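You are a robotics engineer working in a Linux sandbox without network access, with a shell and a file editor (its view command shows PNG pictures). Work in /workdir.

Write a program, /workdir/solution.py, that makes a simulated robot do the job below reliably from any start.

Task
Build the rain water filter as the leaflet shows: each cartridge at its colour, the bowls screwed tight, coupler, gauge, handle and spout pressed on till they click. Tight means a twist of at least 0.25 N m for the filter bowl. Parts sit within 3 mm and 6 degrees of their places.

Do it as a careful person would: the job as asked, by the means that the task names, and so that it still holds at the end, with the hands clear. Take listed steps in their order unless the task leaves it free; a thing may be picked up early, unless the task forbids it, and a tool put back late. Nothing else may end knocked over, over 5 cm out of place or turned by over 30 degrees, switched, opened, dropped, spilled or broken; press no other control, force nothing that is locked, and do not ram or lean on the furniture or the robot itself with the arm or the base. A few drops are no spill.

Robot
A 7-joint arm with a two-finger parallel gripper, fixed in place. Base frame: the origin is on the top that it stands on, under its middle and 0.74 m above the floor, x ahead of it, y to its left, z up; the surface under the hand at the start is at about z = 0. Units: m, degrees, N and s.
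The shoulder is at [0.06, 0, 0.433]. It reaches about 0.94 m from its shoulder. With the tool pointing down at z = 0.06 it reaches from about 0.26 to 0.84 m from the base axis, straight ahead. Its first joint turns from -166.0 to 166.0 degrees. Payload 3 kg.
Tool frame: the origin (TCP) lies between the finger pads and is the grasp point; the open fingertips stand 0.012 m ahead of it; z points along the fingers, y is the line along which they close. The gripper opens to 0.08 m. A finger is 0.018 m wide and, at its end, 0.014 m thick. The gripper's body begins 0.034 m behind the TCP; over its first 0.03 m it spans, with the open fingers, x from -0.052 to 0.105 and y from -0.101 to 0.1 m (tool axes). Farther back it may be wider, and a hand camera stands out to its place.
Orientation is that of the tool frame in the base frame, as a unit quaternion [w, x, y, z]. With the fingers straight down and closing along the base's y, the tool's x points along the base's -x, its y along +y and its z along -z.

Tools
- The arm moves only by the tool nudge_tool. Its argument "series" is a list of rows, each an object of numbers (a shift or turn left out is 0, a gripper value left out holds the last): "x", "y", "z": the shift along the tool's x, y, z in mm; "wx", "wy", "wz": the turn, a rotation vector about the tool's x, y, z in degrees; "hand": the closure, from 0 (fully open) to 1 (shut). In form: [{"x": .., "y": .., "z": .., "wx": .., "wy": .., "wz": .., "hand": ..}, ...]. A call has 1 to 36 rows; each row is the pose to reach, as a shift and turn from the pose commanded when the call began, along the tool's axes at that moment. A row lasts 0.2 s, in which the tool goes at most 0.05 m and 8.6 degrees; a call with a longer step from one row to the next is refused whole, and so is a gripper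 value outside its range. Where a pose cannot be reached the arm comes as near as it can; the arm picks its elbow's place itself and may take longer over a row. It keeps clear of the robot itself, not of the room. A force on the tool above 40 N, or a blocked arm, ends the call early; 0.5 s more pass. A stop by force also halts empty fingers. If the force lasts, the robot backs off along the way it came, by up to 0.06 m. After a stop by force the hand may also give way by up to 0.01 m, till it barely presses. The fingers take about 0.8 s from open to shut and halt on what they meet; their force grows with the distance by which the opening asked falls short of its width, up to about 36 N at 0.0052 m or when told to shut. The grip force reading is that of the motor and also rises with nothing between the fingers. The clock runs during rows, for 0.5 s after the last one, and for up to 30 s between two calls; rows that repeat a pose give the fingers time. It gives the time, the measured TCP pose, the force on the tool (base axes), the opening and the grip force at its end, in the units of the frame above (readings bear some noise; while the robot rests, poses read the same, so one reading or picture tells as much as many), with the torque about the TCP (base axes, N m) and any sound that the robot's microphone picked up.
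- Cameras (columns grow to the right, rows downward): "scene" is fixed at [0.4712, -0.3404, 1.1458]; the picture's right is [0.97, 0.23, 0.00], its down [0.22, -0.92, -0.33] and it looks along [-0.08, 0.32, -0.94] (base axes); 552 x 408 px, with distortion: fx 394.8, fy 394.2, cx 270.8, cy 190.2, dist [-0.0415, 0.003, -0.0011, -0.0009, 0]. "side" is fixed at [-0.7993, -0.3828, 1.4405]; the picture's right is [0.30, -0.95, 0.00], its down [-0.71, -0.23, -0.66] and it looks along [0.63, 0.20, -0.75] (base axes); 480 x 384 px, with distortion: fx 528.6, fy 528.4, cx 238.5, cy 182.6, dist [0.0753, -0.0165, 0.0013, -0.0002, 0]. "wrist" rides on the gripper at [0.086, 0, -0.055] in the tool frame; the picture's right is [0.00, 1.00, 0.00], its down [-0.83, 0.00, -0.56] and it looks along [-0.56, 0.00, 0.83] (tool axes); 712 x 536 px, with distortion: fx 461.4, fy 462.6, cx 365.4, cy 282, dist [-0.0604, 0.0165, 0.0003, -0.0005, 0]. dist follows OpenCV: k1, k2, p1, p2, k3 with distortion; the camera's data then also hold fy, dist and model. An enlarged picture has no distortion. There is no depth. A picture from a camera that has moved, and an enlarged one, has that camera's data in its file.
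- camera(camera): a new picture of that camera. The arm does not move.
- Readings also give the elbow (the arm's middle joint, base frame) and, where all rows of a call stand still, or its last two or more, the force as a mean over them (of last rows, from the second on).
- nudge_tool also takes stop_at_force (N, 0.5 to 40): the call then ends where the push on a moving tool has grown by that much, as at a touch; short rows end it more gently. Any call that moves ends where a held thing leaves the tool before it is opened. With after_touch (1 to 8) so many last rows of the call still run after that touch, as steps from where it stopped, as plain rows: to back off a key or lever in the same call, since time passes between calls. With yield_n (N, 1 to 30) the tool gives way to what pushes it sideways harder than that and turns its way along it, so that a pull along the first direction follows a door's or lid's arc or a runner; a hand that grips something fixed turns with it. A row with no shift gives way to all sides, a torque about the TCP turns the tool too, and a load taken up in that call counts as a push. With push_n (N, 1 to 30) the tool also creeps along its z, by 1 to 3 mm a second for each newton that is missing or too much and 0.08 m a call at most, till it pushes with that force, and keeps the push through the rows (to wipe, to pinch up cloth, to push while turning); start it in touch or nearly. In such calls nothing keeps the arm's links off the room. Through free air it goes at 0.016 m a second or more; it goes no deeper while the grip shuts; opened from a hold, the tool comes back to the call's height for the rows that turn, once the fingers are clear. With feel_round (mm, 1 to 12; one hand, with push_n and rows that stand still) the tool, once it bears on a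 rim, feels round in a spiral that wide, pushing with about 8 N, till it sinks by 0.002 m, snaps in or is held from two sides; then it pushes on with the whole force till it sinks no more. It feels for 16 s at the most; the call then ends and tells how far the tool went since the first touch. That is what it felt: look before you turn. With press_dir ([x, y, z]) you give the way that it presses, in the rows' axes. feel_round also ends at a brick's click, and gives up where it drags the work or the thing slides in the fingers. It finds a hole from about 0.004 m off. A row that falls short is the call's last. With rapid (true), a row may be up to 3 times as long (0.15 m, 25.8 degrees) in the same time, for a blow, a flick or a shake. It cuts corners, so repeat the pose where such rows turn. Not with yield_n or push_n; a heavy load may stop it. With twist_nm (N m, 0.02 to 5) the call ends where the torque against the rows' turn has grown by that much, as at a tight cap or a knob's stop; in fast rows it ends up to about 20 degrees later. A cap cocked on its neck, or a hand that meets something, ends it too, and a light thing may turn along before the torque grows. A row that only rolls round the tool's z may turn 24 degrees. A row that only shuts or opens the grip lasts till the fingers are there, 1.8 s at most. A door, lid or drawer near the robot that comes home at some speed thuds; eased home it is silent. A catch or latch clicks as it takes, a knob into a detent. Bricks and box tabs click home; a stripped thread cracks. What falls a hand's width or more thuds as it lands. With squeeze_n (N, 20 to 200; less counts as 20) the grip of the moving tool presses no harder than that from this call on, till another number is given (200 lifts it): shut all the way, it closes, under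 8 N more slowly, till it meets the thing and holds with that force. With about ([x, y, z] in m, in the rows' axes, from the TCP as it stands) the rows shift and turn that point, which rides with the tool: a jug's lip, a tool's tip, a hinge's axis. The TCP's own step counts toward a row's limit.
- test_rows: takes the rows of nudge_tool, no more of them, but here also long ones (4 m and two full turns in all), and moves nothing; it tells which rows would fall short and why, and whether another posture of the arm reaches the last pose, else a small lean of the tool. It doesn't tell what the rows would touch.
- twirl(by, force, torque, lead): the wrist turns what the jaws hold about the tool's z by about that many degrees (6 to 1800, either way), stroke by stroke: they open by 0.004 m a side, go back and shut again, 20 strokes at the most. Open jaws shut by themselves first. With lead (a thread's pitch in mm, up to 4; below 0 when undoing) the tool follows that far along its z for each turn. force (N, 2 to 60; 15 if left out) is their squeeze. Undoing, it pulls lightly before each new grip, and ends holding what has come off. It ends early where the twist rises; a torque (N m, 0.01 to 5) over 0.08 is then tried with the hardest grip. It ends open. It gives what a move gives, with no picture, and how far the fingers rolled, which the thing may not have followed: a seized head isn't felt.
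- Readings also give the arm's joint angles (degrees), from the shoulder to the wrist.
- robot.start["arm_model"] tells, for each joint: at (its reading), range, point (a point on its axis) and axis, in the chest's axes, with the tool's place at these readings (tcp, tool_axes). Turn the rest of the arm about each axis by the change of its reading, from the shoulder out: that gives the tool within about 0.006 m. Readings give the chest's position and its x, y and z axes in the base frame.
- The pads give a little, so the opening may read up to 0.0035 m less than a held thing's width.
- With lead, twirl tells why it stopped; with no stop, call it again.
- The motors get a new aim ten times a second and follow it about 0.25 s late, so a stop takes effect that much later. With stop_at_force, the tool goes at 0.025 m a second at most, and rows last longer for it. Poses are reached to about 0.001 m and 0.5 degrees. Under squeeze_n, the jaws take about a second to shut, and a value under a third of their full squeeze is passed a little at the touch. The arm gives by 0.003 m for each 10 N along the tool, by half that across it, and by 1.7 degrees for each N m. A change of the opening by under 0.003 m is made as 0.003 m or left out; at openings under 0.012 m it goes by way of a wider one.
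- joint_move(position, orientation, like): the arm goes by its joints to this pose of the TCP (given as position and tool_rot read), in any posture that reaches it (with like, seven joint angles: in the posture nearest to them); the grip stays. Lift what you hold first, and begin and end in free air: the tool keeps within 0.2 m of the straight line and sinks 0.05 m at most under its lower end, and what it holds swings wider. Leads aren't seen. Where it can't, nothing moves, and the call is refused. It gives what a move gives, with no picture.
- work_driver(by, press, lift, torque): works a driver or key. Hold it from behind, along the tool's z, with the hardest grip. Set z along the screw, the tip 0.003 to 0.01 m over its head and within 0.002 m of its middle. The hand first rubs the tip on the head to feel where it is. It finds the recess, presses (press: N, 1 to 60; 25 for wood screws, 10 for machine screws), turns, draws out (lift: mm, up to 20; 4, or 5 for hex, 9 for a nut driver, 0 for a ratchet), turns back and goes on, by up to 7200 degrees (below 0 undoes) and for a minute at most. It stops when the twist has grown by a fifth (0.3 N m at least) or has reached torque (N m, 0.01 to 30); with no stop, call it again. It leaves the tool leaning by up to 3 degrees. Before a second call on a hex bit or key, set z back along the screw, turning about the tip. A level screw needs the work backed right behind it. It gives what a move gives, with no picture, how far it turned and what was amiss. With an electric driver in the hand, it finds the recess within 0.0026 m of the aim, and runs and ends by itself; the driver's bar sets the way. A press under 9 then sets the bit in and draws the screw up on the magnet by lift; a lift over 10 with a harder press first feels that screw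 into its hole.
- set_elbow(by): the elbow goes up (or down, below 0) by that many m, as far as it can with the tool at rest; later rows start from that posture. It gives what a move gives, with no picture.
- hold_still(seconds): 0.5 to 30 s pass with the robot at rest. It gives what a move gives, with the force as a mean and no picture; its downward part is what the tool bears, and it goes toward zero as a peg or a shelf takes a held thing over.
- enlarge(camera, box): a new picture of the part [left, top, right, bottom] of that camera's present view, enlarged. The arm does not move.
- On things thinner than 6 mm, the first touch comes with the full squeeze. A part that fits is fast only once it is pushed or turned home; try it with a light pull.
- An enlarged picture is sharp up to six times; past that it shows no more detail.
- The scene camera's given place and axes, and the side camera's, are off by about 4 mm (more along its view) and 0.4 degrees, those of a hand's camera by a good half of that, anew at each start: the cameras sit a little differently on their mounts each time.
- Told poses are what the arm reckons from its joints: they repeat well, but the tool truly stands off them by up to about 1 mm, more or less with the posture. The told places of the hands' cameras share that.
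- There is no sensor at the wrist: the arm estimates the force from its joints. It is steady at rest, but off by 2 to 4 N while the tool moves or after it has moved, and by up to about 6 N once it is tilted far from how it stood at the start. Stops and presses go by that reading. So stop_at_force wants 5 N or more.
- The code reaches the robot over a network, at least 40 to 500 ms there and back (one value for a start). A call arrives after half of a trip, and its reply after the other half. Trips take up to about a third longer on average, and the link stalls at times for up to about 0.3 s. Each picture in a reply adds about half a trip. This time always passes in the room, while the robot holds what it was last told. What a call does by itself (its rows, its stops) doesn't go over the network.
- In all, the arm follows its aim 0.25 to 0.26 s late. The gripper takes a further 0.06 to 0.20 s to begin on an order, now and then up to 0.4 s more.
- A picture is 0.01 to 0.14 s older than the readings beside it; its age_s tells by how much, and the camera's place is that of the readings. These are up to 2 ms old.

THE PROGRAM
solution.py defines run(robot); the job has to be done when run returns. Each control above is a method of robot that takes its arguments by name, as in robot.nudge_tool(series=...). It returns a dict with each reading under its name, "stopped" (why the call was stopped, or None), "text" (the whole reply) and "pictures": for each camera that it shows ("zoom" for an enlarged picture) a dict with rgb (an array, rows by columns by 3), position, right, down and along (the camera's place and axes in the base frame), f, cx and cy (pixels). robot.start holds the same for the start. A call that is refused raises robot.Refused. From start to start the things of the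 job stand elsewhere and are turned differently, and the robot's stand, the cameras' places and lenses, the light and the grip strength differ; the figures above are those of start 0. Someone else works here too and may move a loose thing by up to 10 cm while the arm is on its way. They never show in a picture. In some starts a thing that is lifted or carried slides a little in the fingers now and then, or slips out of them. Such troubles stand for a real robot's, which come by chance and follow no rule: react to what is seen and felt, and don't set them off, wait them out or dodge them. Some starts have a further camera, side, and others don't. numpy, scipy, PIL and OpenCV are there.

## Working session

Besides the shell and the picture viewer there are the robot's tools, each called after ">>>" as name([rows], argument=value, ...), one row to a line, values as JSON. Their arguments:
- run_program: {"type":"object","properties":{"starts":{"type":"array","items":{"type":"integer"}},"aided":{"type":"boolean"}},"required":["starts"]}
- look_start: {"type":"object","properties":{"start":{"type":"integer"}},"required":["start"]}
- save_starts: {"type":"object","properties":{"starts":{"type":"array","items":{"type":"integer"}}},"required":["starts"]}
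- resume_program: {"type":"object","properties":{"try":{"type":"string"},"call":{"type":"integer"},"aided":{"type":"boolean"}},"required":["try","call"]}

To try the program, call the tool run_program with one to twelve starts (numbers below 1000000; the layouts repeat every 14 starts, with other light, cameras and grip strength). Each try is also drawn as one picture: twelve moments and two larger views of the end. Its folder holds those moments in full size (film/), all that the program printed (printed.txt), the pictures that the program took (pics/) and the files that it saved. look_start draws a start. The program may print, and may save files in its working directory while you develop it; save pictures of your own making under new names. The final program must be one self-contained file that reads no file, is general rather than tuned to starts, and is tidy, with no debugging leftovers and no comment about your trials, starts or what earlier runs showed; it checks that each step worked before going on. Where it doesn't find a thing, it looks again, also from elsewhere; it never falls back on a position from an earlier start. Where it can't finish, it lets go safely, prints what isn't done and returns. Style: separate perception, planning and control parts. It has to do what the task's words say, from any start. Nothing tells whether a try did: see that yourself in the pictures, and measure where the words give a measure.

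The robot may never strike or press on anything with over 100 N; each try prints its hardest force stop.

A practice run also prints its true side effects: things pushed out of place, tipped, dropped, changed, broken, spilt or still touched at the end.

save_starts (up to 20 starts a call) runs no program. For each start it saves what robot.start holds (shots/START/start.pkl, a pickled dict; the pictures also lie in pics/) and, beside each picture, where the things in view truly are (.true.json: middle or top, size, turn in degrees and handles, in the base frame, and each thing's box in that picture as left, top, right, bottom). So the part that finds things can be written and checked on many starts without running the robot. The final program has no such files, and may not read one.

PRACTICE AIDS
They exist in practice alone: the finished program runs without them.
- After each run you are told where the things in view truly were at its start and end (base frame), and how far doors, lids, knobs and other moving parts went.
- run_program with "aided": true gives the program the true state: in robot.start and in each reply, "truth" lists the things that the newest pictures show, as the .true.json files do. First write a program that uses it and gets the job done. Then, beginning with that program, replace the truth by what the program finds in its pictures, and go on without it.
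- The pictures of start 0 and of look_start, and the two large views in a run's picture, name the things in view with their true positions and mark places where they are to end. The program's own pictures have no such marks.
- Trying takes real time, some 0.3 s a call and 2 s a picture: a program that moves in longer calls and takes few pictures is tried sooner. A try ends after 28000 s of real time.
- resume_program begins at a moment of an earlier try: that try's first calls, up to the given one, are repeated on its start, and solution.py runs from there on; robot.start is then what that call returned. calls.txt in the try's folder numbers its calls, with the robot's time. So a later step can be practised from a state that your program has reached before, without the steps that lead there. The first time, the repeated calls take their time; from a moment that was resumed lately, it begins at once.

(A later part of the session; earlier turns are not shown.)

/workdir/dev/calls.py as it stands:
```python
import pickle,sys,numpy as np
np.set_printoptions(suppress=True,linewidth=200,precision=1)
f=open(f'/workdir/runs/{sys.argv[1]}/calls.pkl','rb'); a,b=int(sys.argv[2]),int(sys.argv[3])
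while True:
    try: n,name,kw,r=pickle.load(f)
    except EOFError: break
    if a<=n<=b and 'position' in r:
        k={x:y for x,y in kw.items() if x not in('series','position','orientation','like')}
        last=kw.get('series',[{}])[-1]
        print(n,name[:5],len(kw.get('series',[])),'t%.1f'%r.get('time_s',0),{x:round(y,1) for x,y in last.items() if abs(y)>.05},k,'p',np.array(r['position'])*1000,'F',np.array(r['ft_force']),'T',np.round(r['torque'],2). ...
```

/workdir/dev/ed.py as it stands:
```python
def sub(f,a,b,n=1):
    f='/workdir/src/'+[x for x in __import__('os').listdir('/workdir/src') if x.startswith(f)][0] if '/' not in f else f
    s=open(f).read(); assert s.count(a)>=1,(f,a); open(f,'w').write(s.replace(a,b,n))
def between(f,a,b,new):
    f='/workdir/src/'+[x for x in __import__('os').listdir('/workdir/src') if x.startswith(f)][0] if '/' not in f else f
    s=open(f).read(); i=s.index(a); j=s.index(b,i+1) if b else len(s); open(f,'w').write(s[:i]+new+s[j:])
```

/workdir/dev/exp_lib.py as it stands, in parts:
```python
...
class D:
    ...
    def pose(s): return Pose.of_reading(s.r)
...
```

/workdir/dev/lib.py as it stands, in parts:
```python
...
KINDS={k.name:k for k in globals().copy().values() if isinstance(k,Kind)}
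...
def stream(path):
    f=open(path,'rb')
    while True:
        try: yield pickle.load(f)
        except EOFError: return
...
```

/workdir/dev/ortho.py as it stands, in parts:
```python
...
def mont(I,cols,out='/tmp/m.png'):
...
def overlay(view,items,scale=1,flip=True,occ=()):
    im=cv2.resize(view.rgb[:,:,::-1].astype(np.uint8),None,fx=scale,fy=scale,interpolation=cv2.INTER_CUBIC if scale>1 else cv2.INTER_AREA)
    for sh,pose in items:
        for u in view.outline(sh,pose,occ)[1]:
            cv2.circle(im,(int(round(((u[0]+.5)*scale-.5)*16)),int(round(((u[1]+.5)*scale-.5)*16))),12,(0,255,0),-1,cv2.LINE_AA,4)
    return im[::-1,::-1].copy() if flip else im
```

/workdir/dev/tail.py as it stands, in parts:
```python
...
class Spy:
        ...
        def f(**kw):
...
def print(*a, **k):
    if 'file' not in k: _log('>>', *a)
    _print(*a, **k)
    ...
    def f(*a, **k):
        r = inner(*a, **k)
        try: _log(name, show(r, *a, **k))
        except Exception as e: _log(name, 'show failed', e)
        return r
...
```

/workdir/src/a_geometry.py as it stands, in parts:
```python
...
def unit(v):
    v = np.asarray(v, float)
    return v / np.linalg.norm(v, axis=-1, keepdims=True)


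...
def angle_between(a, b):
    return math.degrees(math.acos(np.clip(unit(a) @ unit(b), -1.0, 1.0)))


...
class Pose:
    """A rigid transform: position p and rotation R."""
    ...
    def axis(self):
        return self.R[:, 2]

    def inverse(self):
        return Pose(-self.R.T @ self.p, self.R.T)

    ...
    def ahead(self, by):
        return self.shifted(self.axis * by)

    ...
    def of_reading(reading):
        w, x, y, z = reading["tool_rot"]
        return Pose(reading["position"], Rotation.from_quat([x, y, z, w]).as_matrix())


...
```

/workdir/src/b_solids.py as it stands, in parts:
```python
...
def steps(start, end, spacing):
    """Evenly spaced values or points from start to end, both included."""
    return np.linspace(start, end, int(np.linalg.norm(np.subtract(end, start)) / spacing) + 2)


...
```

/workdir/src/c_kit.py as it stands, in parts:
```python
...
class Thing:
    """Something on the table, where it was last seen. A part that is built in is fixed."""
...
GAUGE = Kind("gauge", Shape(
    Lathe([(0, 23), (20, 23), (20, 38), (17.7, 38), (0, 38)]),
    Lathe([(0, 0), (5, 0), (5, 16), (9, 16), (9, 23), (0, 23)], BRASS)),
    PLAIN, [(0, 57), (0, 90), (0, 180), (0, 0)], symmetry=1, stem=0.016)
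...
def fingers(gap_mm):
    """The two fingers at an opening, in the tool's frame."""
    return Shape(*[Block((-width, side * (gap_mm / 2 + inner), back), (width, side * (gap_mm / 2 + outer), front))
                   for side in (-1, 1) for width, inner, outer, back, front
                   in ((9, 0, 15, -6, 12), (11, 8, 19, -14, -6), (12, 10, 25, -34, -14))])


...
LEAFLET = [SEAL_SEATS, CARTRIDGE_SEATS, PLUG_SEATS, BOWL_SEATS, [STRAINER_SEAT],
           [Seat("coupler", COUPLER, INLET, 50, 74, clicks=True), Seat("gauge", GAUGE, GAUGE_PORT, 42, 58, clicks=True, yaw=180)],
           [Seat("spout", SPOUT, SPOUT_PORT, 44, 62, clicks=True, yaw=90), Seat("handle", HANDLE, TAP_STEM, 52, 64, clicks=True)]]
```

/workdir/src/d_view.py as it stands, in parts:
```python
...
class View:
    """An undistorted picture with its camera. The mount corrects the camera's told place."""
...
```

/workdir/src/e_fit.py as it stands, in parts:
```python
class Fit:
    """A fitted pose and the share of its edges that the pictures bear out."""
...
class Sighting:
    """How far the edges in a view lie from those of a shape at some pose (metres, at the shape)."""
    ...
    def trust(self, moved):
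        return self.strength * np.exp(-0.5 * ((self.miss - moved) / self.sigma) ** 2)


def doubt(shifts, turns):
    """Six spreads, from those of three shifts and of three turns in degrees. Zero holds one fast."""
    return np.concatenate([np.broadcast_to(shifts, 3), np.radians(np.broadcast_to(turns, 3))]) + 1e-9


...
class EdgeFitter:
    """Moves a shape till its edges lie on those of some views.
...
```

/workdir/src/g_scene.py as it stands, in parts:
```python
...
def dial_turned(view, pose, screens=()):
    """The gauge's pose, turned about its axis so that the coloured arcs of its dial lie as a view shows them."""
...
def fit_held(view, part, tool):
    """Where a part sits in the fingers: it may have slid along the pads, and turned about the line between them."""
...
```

```bash
cd /workdir; cat > dev/heldset.py <<'E'
exec(open('/workdir/dev/lib.py').read())
import io,re
NAMED={k.name:k for k in list(globals().values()) if isinstance(k,Kind)}; NAMED.update({"seat "+s.name:s for st in LEAFLET for s in st}); NAMED.update({k:v for k,v in globals().items() if isinstance(v,type)})
class U(pickle.Unpickler):
    def persistent_load(s,k): return NAMED[k]
out=[]
for run in sys.argv[1:]:
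    ns={int(l.split()[0]) for l in open(f'/workdir/runs/{run}/log.txt') if ' fit_held ' in l}
    S={m:b for m,b in stream(f'/workdir/runs/{run}/looks.pkl') if m in ns}; last=None
    for m,name,kw,r in stream(f'/workdir/runs/{run}/calls.pkl'):
        if 'joint angles' in r: last=r
        if m in S:
            st=U(io.BytesIO(S[m])).load(); h=st['held']; t=Pose.of_reading(last)
            out.append(dict(run=run,n=m,pic=r['pictures']['zoom'],mount=(st['mount'].p,st['mount'].R),cast=st['cast'],gap=last['finger_gap'],tool=(t.p,t.R),kind=h.kind.name,pose=(h.pose.p,h.pose.R),width=st['grasp'].width))
pickle.dump(out,open('/tmp/held.pkl','wb')); import collections; print(len(out),collections.Counter(o['kind'] for o in out))
E
OMP_NUM_THREADS=1 python dev/heldset.py 036_start43 036_start45 036_start48 036_start49 036_start52 036_start53 036_start54 035_start31; grep -h fit_held runs/036_start{43,45,48,49,52,53,54}/log.txt | awk '{k=$4; s[k]=s[k]" "$5} END{for(k in s) print k, s[k]}' | sed 's/ 0\./ /g'
```

```text
258 Counter({'cartridge': 62, 'plug': 53, 'seal': 43, 'bowl': 38, 'coupler': 26, 'spout': 11, 'gauge': 10, 'strainer': 8, 'handle': 7})
gauge  84 84 69 72 63 60 68 70 65 65
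strainer  82 81 73 78 77 79 80 85
coupler  80 83 77 78 75 79 79 83 74 81 80 75 85 71 62 61 72 69 64 66 67 67 76 74 84 80
cartridge  60 57 68 69 69 68 57 59 66 62 58 68 62 61 55 59 70 71 68 70 66 70 70 75 75 72 73 81 73 66 61 71 71 62 60 51 46 49 50 43 47 59 49 47 42 40 41 39 71 73 73 69 62 68 62 61 74 74 53 52 64 63
spout  61 60 34 60 59 68 64 66 57
bowl  61 64 40 37 67 62 72 66 62 61 65 73 77 73 62 58 58 62 63 65 77 72 75 79 75 75 64 61 59 61 76 74 66 55 57 74 64 68
seal  82 84 77 82 84 85 83 82 82 83 84 84 86 83 84 83 83 82 86 83 82 84 84 84 77 81 83 84 86 85 85 82 78 80 80 82 82 71 69 76 68 76 75
handle  77 76 78 71 71 82 84
plug  74 73 67 69 80 82 76 74 75 49 53 57 57 57 61 68 70 71 72 70 67 76 77 73 73 71 69 71 73 72 71 73 76 79 78 70 71 79 74 74 73 77 70 70 77 79 63 65 65 42 40 64 61
```

```bash
cd /workdir; cat > /tmp/h1.py <<'E'
exec(open('/workdir/dev/lib.py').read())
H=pickle.load(open('/tmp/held.pkl','rb'))
def case(o):
    z=dict(o['pic']); z['rgb']=cv2.imdecode(np.frombuffer(z['rgb'],np.uint8),-1); tool=Pose(*o['tool'])
    v=View(z,Pose(*o['mount']),o['cast'],[(fingers(round(1000*o['gap'])),tool)]); v.n=o['n']
    return v,Thing(KINDS[o['kind']],Pose(*o['pose'])),tool
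E
cat > /tmp/h2.py <<'E'
exec(open('/tmp/h1.py').read())
def slides(part,tool):
    kind=part.kind; z=part.pose.inverse()(tool.p)[2]; lo,hi=kind.shape.bounds[:,2]
    return [s for s in np.arange(-0.048,0.0481,0.008) if s and abs(s)>1e-6 and lo-0.004<z+s<hi+0.008]
for o in H[int(sys.argv[1])::2]:
    if o['kind'] not in('cartridge','bowl','spout','coupler'): continue
    v,part,tool=case(o); t0=time.time()
    f0=fit_held(v,part,tool); t1=time.time()
    twist=0.7 if part.kind.round else 2.5
    fs=[(EdgeFitter([v],part.kind.shape,part.pose.ahead(-s),doubt((0.0025,0.0005,0.0025),(twist,3,twist)),tool).run(500),s) for s in slides(part,tool)]
    al=lambda f: -(f.pose.p-part.pose.p)@part.pose.axis*1000
    other=[f for f,s in fs if abs(al(f)-al(f0))>3]
    b=max(other,key=lambda f:f.support)
    if b.support>f0.support-0.06: print(o['run'][-2:],o['n'],o['kind'],'%.2f %.1f | %.2f %.1f'%(f0.support,al(f0),b.support,al(b)),'t %.1f %.1f'%(t1-t0,time.time()-t1))
E
(OMP_NUM_THREADS=1 python /tmp/h2.py 0 > /tmp/o0 & OMP_NUM_THREADS=1 python /tmp/h2.py 1 > /tmp/o1; wait); cat /tmp/o0 /tmp/o1 | sort -k1,1 -k2,2n
```

```text
43 192 cartridge 0.60 0.5 | 0.60 -36.9 t 0.2 0.5
43 194 cartridge 0.57 -0.5 | 0.59 -37.1 t 0.2 0.5
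43 217 cartridge 0.68 0.4 | 0.67 -2.8 t 0.1 0.4
43 219 cartridge 0.69 -0.3 | 0.65 -14.8 t 0.2 0.4
43 244 cartridge 0.68 -0.0 | 0.65 -7.2 t 0.1 0.4
43 357 bowl 0.61 0.0 | 0.56 -16.8 t 0.2 0.5
43 359 bowl 0.64 -0.2 | 0.62 -18.1 t 0.2 0.4
43 433 bowl 0.40 0.3 | 0.47 -48.0 t 0.2 0.5
43 435 bowl 0.37 -0.0 | 0.45 -40.1 t 0.2 0.5
45 291 cartridge 0.62 2.5 | 0.59 5.7 t 0.1 0.4
45 293 cartridge 0.61 0.8 | 0.57 -3.1 t 0.1 0.4
45 646 bowl 0.65 0.5 | 0.64 9.0 t 0.1 0.4
45 648 bowl 0.73 -0.8 | 0.73 8.5 t 0.1 0.5
45 947 spout 0.34 0.7 | 0.59 9.2 t 0.2 0.6
45 957 spout 0.60 -0.3 | 0.57 33.0 t 0.1 0.6
45 966 spout 0.59 -0.6 | 0.60 -7.3 t 0.1 0.6
48 99 coupler 0.74 0.6 | 0.74 -46.2 t 0.2 0.4
48 103 coupler 0.80 0.1 | 0.74 -46.4 t 0.2 0.4
48 114 coupler 0.75 -0.3 | 0.76 -46.9 t 0.2 0.5
48 309 cartridge 0.55 -0.0 | 0.53 -42.3 t 0.2 0.4
48 334 cartridge 0.70 -1.1 | 0.65 -13.5 t 0.1 0.4
49 851 spout 0.64 0.0 | 0.60 3.8 t 0.2 0.6
52 212 cartridge 0.66 0.1 | 0.66 -16.7 t 0.2 0.4
52 214 cartridge 0.61 -0.2 | 0.62 -19.7 t 0.2 0.4
52 239 cartridge 0.71 0.3 | 0.67 -7.4 t 0.2 0.4
52 477 bowl 0.75 -0.6 | 0.75 7.0 t 0.2 0.4
52 479 bowl 0.75 -0.0 | 0.69 9.1 t 0.2 0.4
52 498 bowl 0.64 0.6 | 0.58 5.7 t 0.2 0.6
52 574 bowl 0.61 1.4 | 0.57 7.7 t 0.2 0.6
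52 739 spout 0.57 0.0 | 0.51 3.2 t 0.2 0.8
53 201 cartridge 0.62 0.5 | 0.61 -18.3 t 0.2 0.5
53 203 cartridge 0.60 -0.1 | 0.62 -21.4 t 0.2 0.5
53 226 cartridge 0.51 -1.1 | 0.59 19.6 t 0.3 0.4
53 228 cartridge 0.46 -0.3 | 0.60 20.9 t 0.4 0.4
53 235 cartridge 0.49 -0.2 | 0.62 19.7 t 0.3 0.4
53 241 cartridge 0.50 -0.3 | 0.61 19.7 t 0.3 0.5
53 243 cartridge 0.43 -0.7 | 0.59 19.7 t 0.4 0.4
53 249 cartridge 0.47 0.8 | 0.58 19.4 t 0.3 0.5
53 256 cartridge 0.59 0.2 | 0.63 -5.6 t 0.2 0.4
53 258 cartridge 0.49 -0.4 | 0.63 18.0 t 0.3 0.4
53 265 cartridge 0.47 4.1 | 0.66 17.7 t 0.3 0.4
53 271 cartridge 0.42 -0.4 | 0.65 -8.8 t 0.3 0.4
53 273 cartridge 0.40 3.0 | 0.69 12.0 t 0.3 0.4
53 275 cartridge 0.41 -0.3 | 0.45 10.9 t 0.4 0.4
53 277 cartridge 0.39 -0.5 | 0.71 9.3 t 0.3 0.4
53 321 cartridge 0.69 0.1 | 0.65 -8.5 t 0.2 0.4
53 323 cartridge 0.62 0.0 | 0.66 -8.3 t 0.2 0.4
53 480 bowl 0.76 -0.9 | 0.71 5.8 t 0.2 0.4
53 482 bowl 0.74 0.1 | 0.71 8.6 t 0.2 0.4
53 503 bowl 0.55 0.8 | 0.54 8.0 t 0.2 0.6
53 505 bowl 0.57 -0.3 | 0.51 6.8 t 0.2 0.6
53 574 bowl 0.74 0.2 | 0.75 6.9 t 0.2 0.5
53 576 bowl 0.64 1.0 | 0.68 10.3 t 0.2 0.5
53 583 bowl 0.68 0.6 | 0.72 7.3 t 0.2 0.5
54 271 cartridge 0.53 0.3 | 0.52 -21.7 t 0.3 0.4
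54 298 cartridge 0.63 0.1 | 0.58 -8.9 t 0.2 0.4
```

```bash
cd /workdir; cat > /tmp/h3.py <<'E'
exec(open('/tmp/h1.py').read())
ims=[]
for run,n,s in (('53',574,.007),('52',477,.007),('45',646,.009),('43',433,.0),('45',947,.033),('45',957,.033)):
    o=next(o for o in H if o['run'][-2:]==run and o['n']==n); v,part,tool=case(o)
    for d in (0,s)[:1+(s>0)]:
        f=EdgeFitter([v],part.kind.shape,part.pose.ahead(-d),doubt((0.001,0.0005,0.001),(1,3,1)),tool).run(500)
        im=cv2.resize(overlay(v,[(part.kind.shape,f.pose)],1,False),(480,360))[::-1,::-1].copy(); cv2.putText(im,'%s %d %.0f %.2f'%(run,n,d*1000,f.support),(3,14),0,.5,(0,255,255),1); ims.append(im)
mont(ims,4)
E
OMP_NUM_THREADS=1 python /tmp/h3.py
```

```text
(no output)
```

View /tmp/m.png

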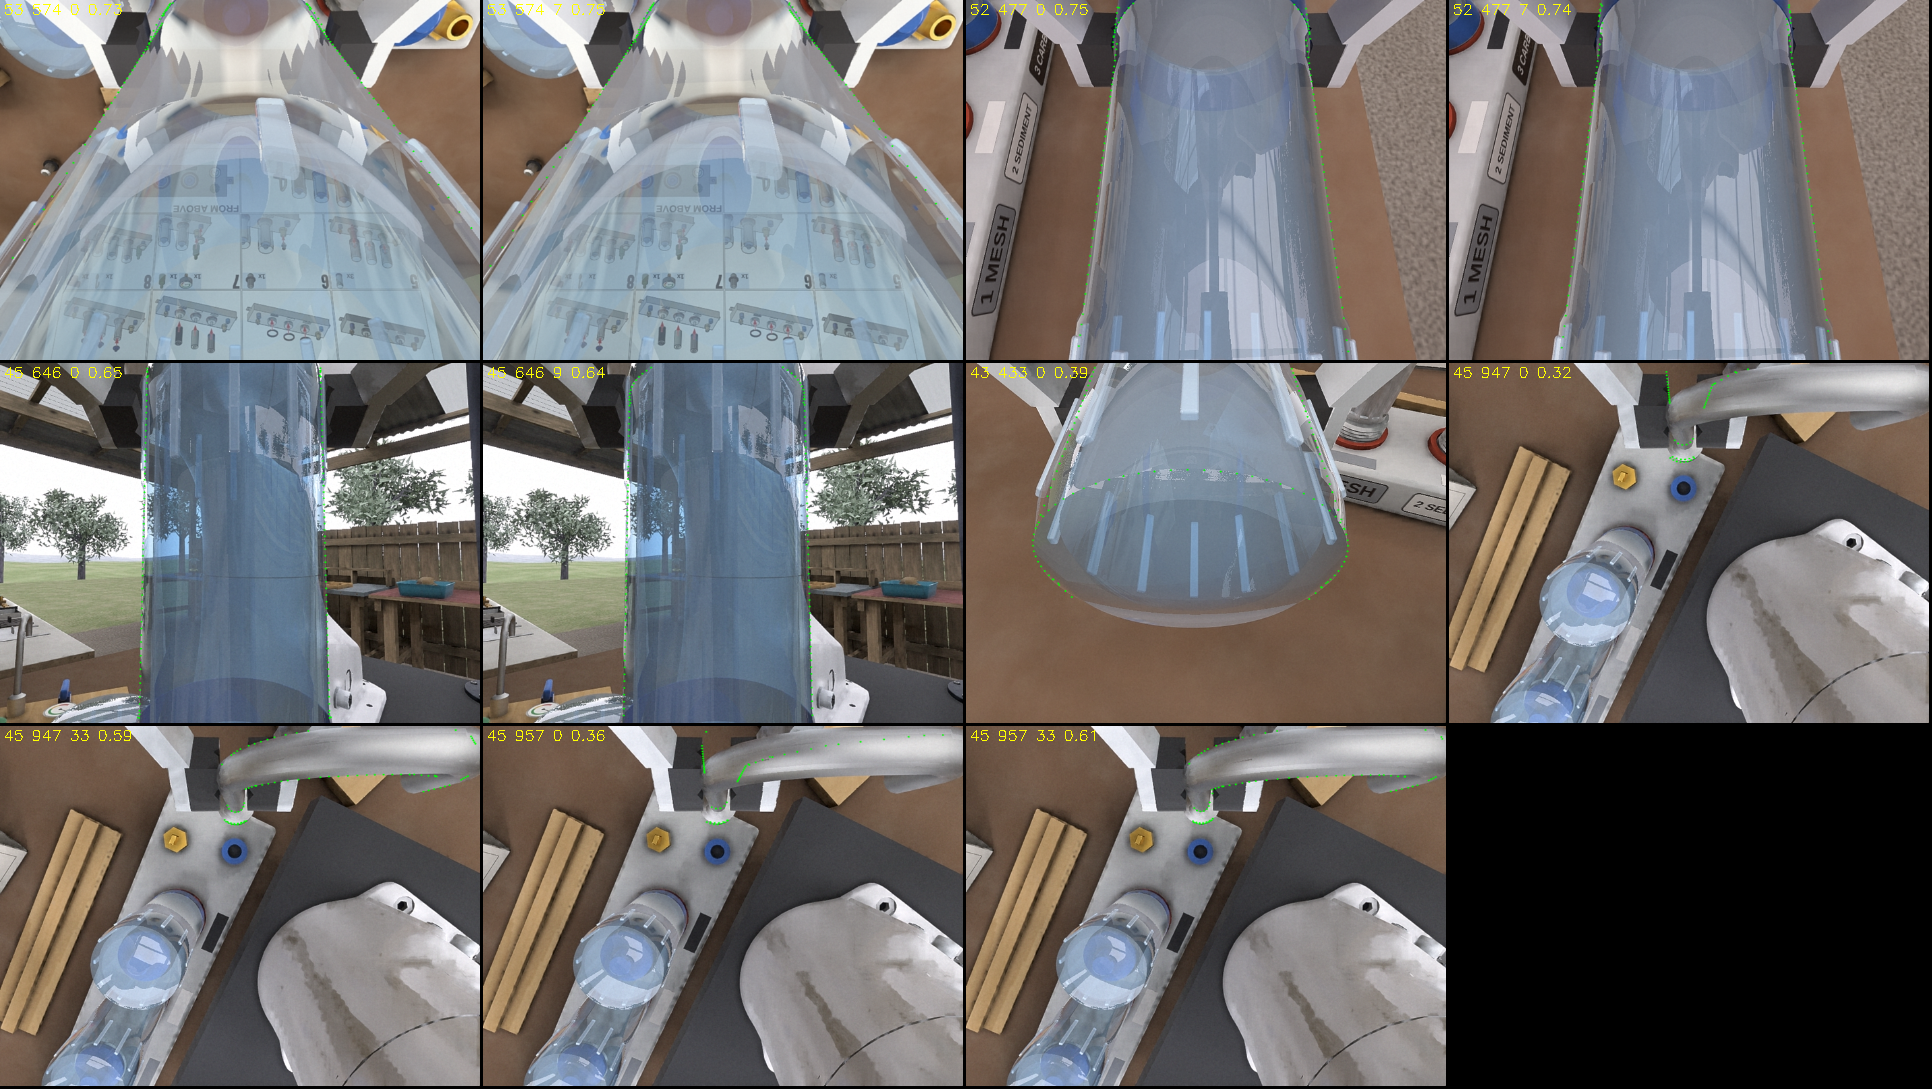

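```bash
cd /workdir; cat > /tmp/a.py <<'E'
exec(open('/workdir/dev/lib.py').read())
for run in sorted(glob.glob('/workdir/runs/03[0-6]*/calls.pkl')):
    last=None
    for m,name,kw,r in stream(run):
        if 'feel_round' in kw: print(run.split('/')[3],m,kw['push_n'],round(r['time_s']-last['time_s'],1),np.round((np.array(r['position'])-last['position'])*1000,1),r['finger_gap'],r['stopped'],[ (k,r[k]) for k in r if k not in last and k!='pictures'])
        if 'time_s' in r and 'position' in r: last=r
E
OMP_NUM_THREADS=1 python /tmp/a.py | cut -c1-330; python dev/calls.py 036_start53 230 236 300 | cut -c1-260
```

```text
036_start45 270 9.600000000000001 4.7 [ -1.8  -0.3 -18. ] 0.0367 stopped in row 3: it sank and bears again, or is held from two sides; the commanded pose is now the measured one [('mean force', [-0.08, 0.39, 6.73]), ('the tool went since the first touch', [-0.0018, -0.0002, -0.0181]), ('stopped in row 3', 'it sank and bears agai
036_start52 413 8.0 5.4 [-1.   0.8 -6.9] 0.0578 stopped in row 3: it sank and bears again, or is held from two sides; the commanded pose is now the measured one [('mean force', [0.28, 1.92, 6.69]), ('the tool went since the first touch', [-0.001, 0.001, -0.0068]), ('stopped in row 3', 'it sank and bears again, or is held from tw
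036_start53 234 9.600000000000001 16.8 [ 1.3 -2.2 -1.4] 0.0361 None [('mean force', [0.57, -0.11, 6.77]), ('the tool went since the first touch', [0.001, -0.0021, -0.0012])]
036_start53 248 9.600000000000001 16.7 [ 3.1  3.1 -0.4] 0.0361 None [('mean force', [-0.44, -1.32, 6.94]), ('the tool went since the first touch', [0.0032, 0.0032, -0.0004])]
036_start53 264 9.600000000000001 16.8 [-6.5 -0.5  0.1] 0.0361 None [('mean force', [0.06, -0.73, 6.58]), ('the tool went since the first touch', [-0.0065, -0.0006, 0.0003])]
036_start53 582 8.0 4.3 [ 0.1  0.2 -0.1] 0.0568 stopped in row 3: it sank and bears again, or is held from two sides; the commanded pose is now the measured one [('mean force', [-2.02, -2.29, 6.13]), ('the tool went since the first touch', [0.0001, 0.0002, -0.0001]), ('stopped in row 3', 'it sank and bears again, or is held from
230 nudge 30 t470.4 {'x': -0.2, 'y': -0.6, 'z': 28.9, 'wx': 0.1, 'wy': 0.1, 'wz': 0.1} {'stop_at_force': 6.0} p [450.  144.8 152.5] F [ 0.8 -0.2 -1.2] T [0.0, 0.17, 0.03] gap 36.1 stopped in row 11: the force on the tool changed by as much as was asked; the co
231 nudge 3 t471.6 {'z': 2.0} {} p [449.8 144.6 152.5] F [-0.2  0.8  3.9] T [0.01, 0.05, 0.0] gap 36.1  
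232 nudge 3 t472.8 {'z': 2.0} {} p [449.7 145.  152.4] F [-0.5 -0.2  8.4] T [-0.15, -0.03, 0.02] gap 36.1  
233 nudge 2 t473.8 {'z': 0.7} {} p [449.7 144.9 152.4] F [-0.1  0.   8.3] T [-0.17, -0.01, 0.02] gap 36.1  
234 nudge 3 t490.6 {} {'push_n': 9.600000000000001, 'feel_round': 4.0, 'press_dir': [0.005419832149077361, -0.004752345446351756, 0.9999740199786367]} p [451.  142.7 151. ] F [0.1 0.7 6. ] T [0.14, 0.12, -0.02] gap 36.1  
236 nudge 3 t492.3 {'x': 0.1, 'y': 0.1, 'z': -1.6} {} p [450.8 142.7 151. ] F [1.2 1.9 1.3] T [0.18, 0.03, -0.02] gap 36.1  
```

```bash
cd /workdir; cat > /tmp/h2.py <<'E'
exec(open('/tmp/h1.py').read())
def slides(part,tool):
    kind=part.kind; z=part.pose.inverse()(tool.p)[2]; lo,hi=kind.shape.bounds[:,2]
    return [s for s in np.arange(-0.048,0.0481,0.008) if s and abs(s)>1e-6 and lo-0.004<z+s<hi+0.008]
def ends(v,shape,pose):
    s=Sighting(v,shape,pose,(),0.0003)
    if len(s.miss)==0: return 0
    w=np.abs(unit(s.slope)@pose.axis)
    w=np.minimum(w/0.4,1)**2
    return (w*(s.trust(0)-0.35)).sum()
for o in H[int(sys.argv[1])::2]:
    if o['kind'] not in('cartridge','bowl','spout','coupler'): continue
    v,part,tool=case(o); t0=time.time()
    f0=fit_held(v,part,tool); t1=time.time()
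    twist=0.7 if part.kind.round else 2.5
    fs=[(EdgeFitter([v],part.kind.shape,part.pose.ahead(-s),doubt((0.0025,0.0005,0.0025),(twist,3,twist)),tool).run(500),s) for s in slides(part,tool)]
    al=lambda f: -(f.pose.p-part.pose.p)@part.pose.axis*1000
    other=[f for f,s in fs if abs(al(f)-al(f0))>3]
    E=lambda f: ends(v,part.kind.shape,f.pose)
    b=max(other,key=lambda f:f.support+E(f)/150)
    if b.support+E(b)/150>f0.support+E(f0)/150-0.03: print(o['run'][-2:],o['n'],o['kind'],'%.2f %.0f %.1f | %.2f %.0f %.1f'%(f0.support,E(f0),al(f0),b.support,E(b),al(b)),'gain %.2f'%(b.support+E(b)/150-f0.support-E(f0)/150), 'down %.2f'%part.pose.axis[2])
E
(OMP_NUM_THREADS=1 python /tmp/h2.py 0 > /tmp/o0 & OMP_NUM_THREADS=1 python /tmp/h2.py 1 > /tmp/o1; wait); cat /tmp/o0 /tmp/o1 | sort -k1,1 -k2,2n
```

```text
43 194 cartridge 0.57 5 -0.5 | 0.59 -1 -37.1 gain -0.02 down 1.00
43 433 bowl 0.40 9 0.3 | 0.47 -0 -48.0 gain 0.01 down -0.00
43 435 bowl 0.37 7 -0.0 | 0.45 0 -40.1 gain 0.04 down 0.00
45 646 bowl 0.65 2 0.5 | 0.64 5 9.0 gain 0.01 down 1.00
45 648 bowl 0.73 1 -0.8 | 0.73 6 8.5 gain 0.03 down 1.00
45 947 spout 0.34 0 0.7 | 0.59 1 9.2 gain 0.26 down 1.00
45 966 spout 0.59 1 -0.6 | 0.60 1 -7.3 gain 0.01 down 1.00
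52 477 bowl 0.75 4 -0.6 | 0.75 0 7.0 gain -0.02 down 0.00
53 226 cartridge 0.51 -7 -1.1 | 0.59 19 19.6 gain 0.26 down 1.00
53 228 cartridge 0.46 -11 -0.3 | 0.60 31 20.9 gain 0.42 down 1.00
53 235 cartridge 0.49 -9 -0.2 | 0.62 28 19.7 gain 0.37 down 1.00
53 241 cartridge 0.50 -8 -0.3 | 0.61 22 19.7 gain 0.31 down 1.00
53 243 cartridge 0.43 -10 -0.7 | 0.59 25 19.7 gain 0.39 down 1.00
53 249 cartridge 0.47 -10 0.8 | 0.58 29 19.4 gain 0.37 down 1.00
53 256 cartridge 0.59 -7 0.2 | 0.62 24 18.3 gain 0.24 down 1.00
53 258 cartridge 0.49 -8 -0.4 | 0.63 36 18.0 gain 0.44 down 1.00
53 265 cartridge 0.47 15 4.1 | 0.66 44 17.7 gain 0.38 down 1.00
53 271 cartridge 0.42 3 -0.4 | 0.65 -9 -8.8 gain 0.15 down 1.00
53 273 cartridge 0.40 2 3.0 | 0.69 34 12.0 gain 0.50 down 1.00
53 275 cartridge 0.41 4 -0.3 | 0.45 13 10.9 gain 0.10 down 1.00
53 277 cartridge 0.39 2 -0.5 | 0.71 34 9.3 gain 0.53 down 1.00
53 323 cartridge 0.62 14 0.0 | 0.66 5 -8.3 gain -0.02 down 1.00
53 503 bowl 0.55 3 0.8 | 0.54 6 8.0 gain -0.00 down 1.00
53 574 bowl 0.74 0 0.2 | 0.75 0 6.9 gain 0.01 down 1.00
53 576 bowl 0.64 0 1.0 | 0.68 0 10.3 gain 0.04 down 1.00
53 583 bowl 0.68 0 0.6 | 0.72 0 7.3 gain 0.04 down 1.00
```

```bash
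cd /workdir; cat > /tmp/h2.py <<'E'
exec(open('/tmp/h1.py').read())
def slides(part,tool):
    kind=part.kind; z=part.pose.inverse()(tool.p)[2]; lo,hi=kind.shape.bounds[:,2]
    return [s for s in np.arange(-0.048,0.0481,0.006) if s and abs(s)>1e-6 and lo-0.004<z+s<hi+0.008]
def ends(v,shape,pose):
    s=Sighting(v,shape,pose,(),0.0003)
    if len(s.miss)==0: return 0,0,0
    w=np.abs(unit(s.slope)@pose.axis)
    w=np.minimum(w/0.4,1)**2
    return (w*(s.trust(0)-0.35)).sum(),(s.trust(0)-0.35).sum(),len(w)
R=[]
for o in H[int(sys.argv[1])::2]:
    if o['kind'] in('seal',): continue
    v,part,tool=case(o); t0=time.time()
    twist=0.7 if part.kind.round else 2.5
    sh=part.kind.shape
    fs=[EdgeFitter([v],sh,part.pose,doubt((0.0015,0.0005,0.0015),(twist,2,twist)),tool).run(500),EdgeFitter([v],sh,part.pose,doubt((0.006,0.0005,0.006),(twist,10,twist)),tool).run(4000)]
    fs+=[EdgeFitter([v],sh,part.pose.ahead(-s),doubt((0.002,0.0005,0.002),(twist,3,twist)),tool).run(500) for s in slides(part,tool)]
    al=lambda f: -(f.pose(part.pose.inverse()(tool.p))-tool.p)@part.pose.axis*1000
    R.append((o['run'][-2:],o['n'],o['kind'],[(f.support,*ends(v,sh,f.pose),al(f),np.linalg.norm(f.pose(part.pose.inverse()(tool.p))-tool.p)*1000,angle_between(f.pose.axis,part.pose.axis),f.pose.p,f.pose.R) for f in fs]))
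pickle.dump(R,open('/tmp/R%s.pkl'%sys.argv[1],'wb'))
E
(OMP_NUM_THREADS=1 python /tmp/h2.py 0 > /tmp/o0 & OMP_NUM_THREADS=1 python /tmp/h2.py 1 > /tmp/o1; wait); cat > /tmp/h4.py <<'E'
import pickle,numpy as np
R=sorted(pickle.load(open('/tmp/R0.pkl','rb'))+pickle.load(open('/tmp/R1.pkl','rb')),key=lambda r:r[:2])
for run,n,k,F in R:
    n0=max(f[3] for f in F)+6
    sc=lambda f:(f[2]+1.5*f[1])/n0
    f0=F[0]; other=[f for f in F[1:] if abs(f[4]-f0[4])>2.5 or abs(f[6]-f0[6])>3]
    if not other: continue
    b=max(other,key=sc)
    if sc(b)>sc(f0)+0.01: print(run,n,k,'%.2f %.0f %.0f n%d %.1f | %.2f %.0f %.0f n%d al %.1f d %.1f ang %.0f'%(*f0[:5],*b[:7]),'gain %.2f'%(sc(b)-sc(f0)))
E
python /tmp/h4.py
```

```text
45 393 plug 0.53 17 36 n127 -1.1 | 0.50 19 35 n133 al 7.7 d 8.2 ang 3 gain 0.01
45 397 plug 0.57 16 38 n127 -0.3 | 0.53 19 39 n133 al 9.1 d 9.6 ang 1 gain 0.03
45 415 plug 0.57 4 42 n112 -2.1 | 0.65 5 48 n121 al -1.8 d 2.0 ang 13 gain 0.06
45 417 plug 0.61 2 42 n115 0.8 | 0.70 5 54 n122 al 0.7 d 0.8 ang 8 gain 0.12
45 646 bowl 0.65 2 52 n121 0.5 | 0.63 5 53 n124 al 9.6 d 9.6 ang 0 gain 0.03
45 648 bowl 0.73 1 61 n121 -0.8 | 0.73 6 61 n123 al 8.7 d 8.7 ang 0 gain 0.04
45 947 spout 0.34 0 6 n52 0.7 | 0.59 1 26 n83 al 34.1 d 34.1 ang 2 gain 0.19
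45 957 spout 0.60 1 14 n37 -0.2 | 0.61 1 24 n77 al 32.5 d 32.5 ang 2 gain 0.09
45 966 spout 0.59 1 15 n40 -0.6 | 0.55 1 23 n85 al 34.5 d 34.5 ang 2 gain 0.08
49 294 cartridge 0.72 18 68 n149 0.3 | 0.53 20 69 n272 al 5.4 d 5.5 ang 1 gain 0.01
49 296 cartridge 0.73 17 69 n146 -0.3 | 0.58 22 73 n264 al 6.2 d 6.2 ang 1 gain 0.05
49 885 handle 0.71 5 52 n109 -0.1 | 0.60 13 49 n162 al -30.0 d 30.0 ang 1 gain 0.05
49 887 handle 0.71 4 54 n109 -0.1 | 0.60 13 49 n162 al -30.2 d 30.2 ang 2 gain 0.05
53 226 cartridge 0.51 -7 37 n177 -1.1 | 0.59 25 70 n232 al 19.8 d 19.8 ang 1 gain 0.35
53 228 cartridge 0.46 -11 26 n176 -0.3 | 0.60 31 73 n232 al 20.9 d 20.9 ang 0 gain 0.46
53 235 cartridge 0.49 -9 30 n167 -0.2 | 0.62 27 77 n233 al 19.7 d 19.7 ang 1 gain 0.42
53 241 cartridge 0.50 -8 34 n165 -0.3 | 0.61 22 76 n235 al 19.7 d 19.7 ang 0 gain 0.36
53 243 cartridge 0.43 -10 23 n163 -0.7 | 0.59 25 68 n233 al 19.8 d 19.8 ang 1 gain 0.41
53 249 cartridge 0.47 -10 28 n165 0.9 | 0.58 29 72 n236 al 19.5 d 19.5 ang 3 gain 0.43
53 256 cartridge 0.59 -7 49 n167 0.2 | 0.62 24 79 n233 al 18.3 d 18.3 ang 1 gain 0.32
53 258 cartridge 0.49 -8 29 n166 -0.4 | 0.63 37 83 n236 al 18.1 d 18.1 ang 0 gain 0.50
53 265 cartridge 0.39 -11 22 n180 1.2 | 0.66 44 92 n238 al 17.9 d 17.9 ang 5 gain 0.62
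53 271 cartridge 0.42 3 21 n172 -0.1 | 0.48 15 44 n235 al 14.7 d 14.8 ang 10 gain 0.16
53 273 cartridge 0.40 2 22 n208 3.1 | 0.56 24 67 n235 al 14.8 d 14.8 ang 10 gain 0.32
53 275 cartridge 0.41 4 26 n211 -0.2 | 0.50 17 49 n235 al 12.0 d 12.2 ang 8 gain 0.18
53 277 cartridge 0.39 2 21 n215 -0.4 | 0.70 35 101 n233 al 11.8 d 12.7 ang 10 gain 0.53
53 279 cartridge 0.39 1 22 n208 -0.2 | 0.71 36 103 n234 al 11.8 d 12.4 ang 9 gain 0.55
53 503 bowl 0.55 3 51 n143 0.9 | 0.59 5 54 n148 al 5.8 d 6.3 ang 2 gain 0.03
54 357 plug 0.42 14 21 n124 1.5 | 0.42 19 23 n135 al -3.3 d 3.3 ang 5 gain 0.06
54 359 plug 0.40 12 21 n129 -0.1 | 0.42 18 23 n130 al -5.0 d 5.1 ang 5 gain 0.07
```

```bash
cd /workdir; cat > /tmp/e.py <<'E'
exec(open('/workdir/dev/ed.py').read())
between('g','def fit_held(','class Scene:','''def fit_held(view, part, tool):
    """Where a part sits in the fingers: it may have slid along the pads, most of all lengthwise, and turned between them."""
    def fit_about(pose, slide, swing, tries):
        return EdgeFitter([view], shape, pose, doubt((slide, 0.0005, slide), (twist, swing, twist)), tool).run(tries)

    def evidence(fit):
        """The edges that are met, less those that are not. Edges across the part tell the most about a slide."""
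        sighting = Sighting(view, shape, fit.pose, (), 0.0003)
        across = np.minimum(np.abs(unit(sighting.slope) @ fit.pose.axis) / 0.4, 1) ** 2
        return (1 + 1.5 * across) @ (sighting.trust(0.0) - 0.35), len(across)

    shape, twist = part.kind.shape, 0.7 if part.kind.round else 2.5
    low, high = shape.bounds[:, 2] - part.pose.inverse()(tool.p)[2]
    fits = [fit_about(part.pose, 0.0015, 2.0, 500), fit_about(part.pose, 0.006, 10.0, 4000)]
    fits += [fit_about(part.pose.ahead(-slid), 0.002, 3.0, 500)
             for slid in steps(-0.048, 0.048, 0.006) if low - 0.004 < slid < high + 0.008 and abs(slid) > 0.004]
    sums, counts = np.array([evidence(fit) for fit in fits]).T
    merits = sums / (counts.max() + 6) + 0.4 * np.array([fit.support for fit in fits])
    fit = fit_about(fits[merits.argmax()].pose, 0.003, 5.0, 1500) if merits.max() > merits[0] + 0.055 else fits[0]
    return Fit(dial_turned(view, fit.pose), fit.support) if part.kind is GAUGE else fit


''')
E
python /tmp/e.py; cat > /tmp/h5.py <<'E'
exec(open('/tmp/h1.py').read())
for o in H[int(sys.argv[1])::2]:
    v,part,tool=case(o); t0=time.time(); f=fit_held(v,part,tool); d=(f.pose(part.pose.inverse()(tool.p))-tool.p)
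    if np.linalg.norm(d)>0.003 or angle_between(f.pose.axis,part.pose.axis)>4 or f.support<.45: print(o['run'][-2:],o['n'],o['kind'],'%.2f'%f.support,'al %.1f d %.1f ang %.0f t %.1f'%(-d@part.pose.axis*1000,np.linalg.norm(d)*1000,angle_between(f.pose.axis,part.pose.axis),time.time()-t0))
E
(OMP_NUM_THREADS=1 python /tmp/h5.py 0 > /tmp/o0 & OMP_NUM_THREADS=1 python /tmp/h5.py 1 > /tmp/o1; wait); cat /tmp/o0 /tmp/o1 | sort -k1,1 -k2,2n
```

```text
43 242 cartridge 0.69 al 1.8 d 4.0 ang 2 t 1.0
43 433 bowl 0.40 al 0.3 d 0.9 ang 1 t 1.0
43 435 bowl 0.37 al -0.0 d 1.0 ang 0 t 1.0
45 391 plug 0.49 al -3.0 d 3.0 ang 3 t 0.8
45 415 plug 0.71 al -1.8 d 2.0 ang 14 t 0.8
45 417 plug 0.70 al 0.6 d 0.8 ang 8 t 0.8
45 766 bowl 0.77 al 5.2 d 5.6 ang 2 t 0.6
45 947 spout 0.60 al 33.6 d 33.6 ang 2 t 1.2
45 957 spout 0.60 al 33.1 d 33.1 ang 2 t 1.2
52 237 cartridge 0.71 al 2.1 d 5.6 ang 2 t 0.8
52 404 bowl 0.77 al 3.4 d 3.4 ang 0 t 0.6
53 156 seal 0.82 al 0.1 d 2.0 ang 4 t 0.5
53 226 cartridge 0.59 al 19.8 d 19.8 ang 1 t 0.9
53 228 cartridge 0.60 al 20.9 d 20.9 ang 0 t 0.9
53 235 cartridge 0.62 al 19.7 d 19.7 ang 1 t 0.8
53 241 cartridge 0.61 al 19.7 d 19.7 ang 0 t 0.8
53 243 cartridge 0.56 al 19.8 d 19.8 ang 0 t 0.9
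53 249 cartridge 0.58 al 19.5 d 19.5 ang 3 t 0.9
53 256 cartridge 0.62 al 18.3 d 18.3 ang 1 t 0.8
53 258 cartridge 0.63 al 18.0 d 18.1 ang 0 t 0.9
53 265 cartridge 0.66 al 17.9 d 17.9 ang 5 t 0.8
53 271 cartridge 0.62 al -5.6 d 9.4 ang 13 t 0.8
53 273 cartridge 0.71 al 14.7 d 15.0 ang 11 t 0.8
53 275 cartridge 0.71 al 12.0 d 13.2 ang 10 t 0.8
53 277 cartridge 0.72 al 11.8 d 12.8 ang 10 t 0.8
53 279 cartridge 0.72 al 11.9 d 12.4 ang 9 t 0.8
54 357 plug 0.43 al -3.3 d 3.3 ang 5 t 0.7
54 359 plug 0.42 al -5.0 d 5.1 ang 5 t 0.8
```

```bash
cd /workdir; sed -n '/===== clearing/,/===== seal/p' runs/036_start48/log.txt | cut -c1-150 | head -70; grep "study plug" runs/036_start48/log.txt | head -8; echo; grep "study plug" runs/036_start54/log.txt | head; sed -n '/===== clearing/,/===== seal/p' runs/036_start54/log.txt | cut -c1-150 | head -30
```

```text
  45  307 ===== clearing
  51  318 enter cost 0.6 tilt 30 w 29 pitch 30 p [ 186. -246.   66.] q [ -63.    6.    5.  159.  -20.   44. -189.]
  52  320 find_again coupler [ 186.7 -245.3   25.2] d [0.6 0.3 1. ] tilt 0
  54  322 find_again coupler [ 186.8 -245.4   25.3] d [ 0.  -0.1  0. ] tilt 0
  56  326 shut gap 31.1 force 30.8
  62  338 enter cost 3.2 tilt 30 w 29 pitch 30 p [250. 112.  75.] q [ -67.   27.   80.  166.  -34.   48. -145.]
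  63  339 fit_held coupler 0.75 d [ 0.3  0.  -0.3] [ 0.2 -0.1 -0.1]
  65  344 fit_held coupler 0.79 d [-0.1 -0.1  0.1] [-0.  -0.7  0. ]
  79  374 enter cost 0.4 tilt 29 w 29 pitch 29 p [ 300. -439.   42.] q [ -65.   32.    2.  114.    8.   63. -169.]
  80  375 fit_held coupler 0.79 d [-0.4 -0.2 -0.3] [-0.1  0.7  0. ]
  82  382 fit_held coupler 0.83 d [-0.1 -0.2  0.4] [ 0.  -0.1 -0. ]
  84  386 nudge_tool STOP stopped in row 18: the force on the tool changed by as much as was ask None F [-1.2, -1.0, -0.5] p [0.2998, -0.4397, 0.042]
  88  394 enter cost 0.4 tilt 30 w 29 pitch 30 p [ 300. -440.   42.] q [ -66.   32.    2.  113.    8.   64. -169.]
  89  395 find_again coupler [ 299.7 -440.3    0.4] d [-0.3 -0.3  0.4] tilt 0
  91  398 find_again coupler [ 299.7 -440.2    0.2] d [-0.   0.1 -0.2] tilt 0
  93  401 shut gap 31.1 force 29.5
  98  412 enter cost 0.8 tilt 30 w 29 pitch 30 p [ 235. -156.   75.] q [ -76.    3.   32.  165.   -1.   43. -177.]
  99  413 fit_held coupler 0.74 d [ 1.3 -0.  -0. ] [ 0.   0.9 -0. ]
 101  418 fit_held coupler 0.81 d [-1.2 -0.  -0.2] [ 0.  -1.5 -0. ]
 103  421 fit_held coupler 0.80 d [ 0.1 -0.1  0. ] [ 0.  0. -0.]
 113  441 enter cost 0.4 tilt 29 w 29 pitch 29 p [ 300. -439.   41.] q [ -66.   32.    2.  114.    8.   63. -169.]
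 114  442 fit_held coupler 0.75 d [ 0.6  0.1 -0.6] [ 0.1  0.6 -0. ]
 116  447 fit_held coupler 0.85 d [-0.8  0.   1.1] [-0.2 -0.5  0.1]
 118  452 nudge_tool STOP stopped in row 19: the force on the tool changed by as much as was ask None F [-2.0, -1.6, 0.6] p [0.2995, -0.4397, 0.0416]
 124  462 enter cost 0.8 tilt 45 w 15 pitch 45 p [ 300. -444.   68.] q [ -74.   37.    6.  103.   16.   82. -161.]
 127  466 find_again coupler [ 299.7 -440.4    0.1] d [-0.3 -0.4  0.1] tilt 0
 129  469 shut gap 14.0 force 29.9
 134  478 enter cost 2.0 tilt 45 w 15 pitch 45 p [ 220. -120.  102.] q [ -45.    2.   10.  161.   -4.   62. -181.]
 135  479 fit_held coupler 0.71 d [ 0.6  0.5 -0.8] [-0.2  0.5  0.2]
 137  485 fit_held coupler 0.62 d [-0.8 -0.3  0.7] [ 0.1 -0.4 -0. ]
 139  487 fit_held coupler 0.61 d [0.3 0.2 0. ] [-0.  -0.2 -0. ]
 151  512 enter cost 0.8 tilt 45 w 15 pitch 45 p [ 300. -444.   68.] q [ -70.   36.    0.  105.   21.   81. -161.]
 152  514 fit_held coupler 0.72 d [-0.2 -0.5  0.7] [-0.   0.1  0.1]
 154  521 fit_held coupler 0.69 d [-0.3  0.3 -0.1] [ 0.1 -0.  -0.2]
 156  525 nudge_tool STOP stopped in row 19: the force on the tool changed by as much as was ask None F [-1.6, 0.3, -2.3] p [0.2995, -0.4448, 0.0686]
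 158  528 ===== seal 3
  33  239 study plug [190.  40.  14.] doubt False shade 0.00
  33  239 study plug [ 239. -124.   13.] doubt False shade 0.00
  33  239 study plug [181. -69.  14.] doubt False shade 0.00

  31  232 study plug [263.  98.  14.] doubt False shade 0.00
  31  232 study plug [ 298. -154.   14.] doubt False shade 0.00
  31  232 study plug [169. -72.  14.] doubt True shade 0.00
  34  304 study plug [169. -72.  14.] doubt False shade 0.00
  86  372 ===== clearing
  86  393 ===== seal 3
```

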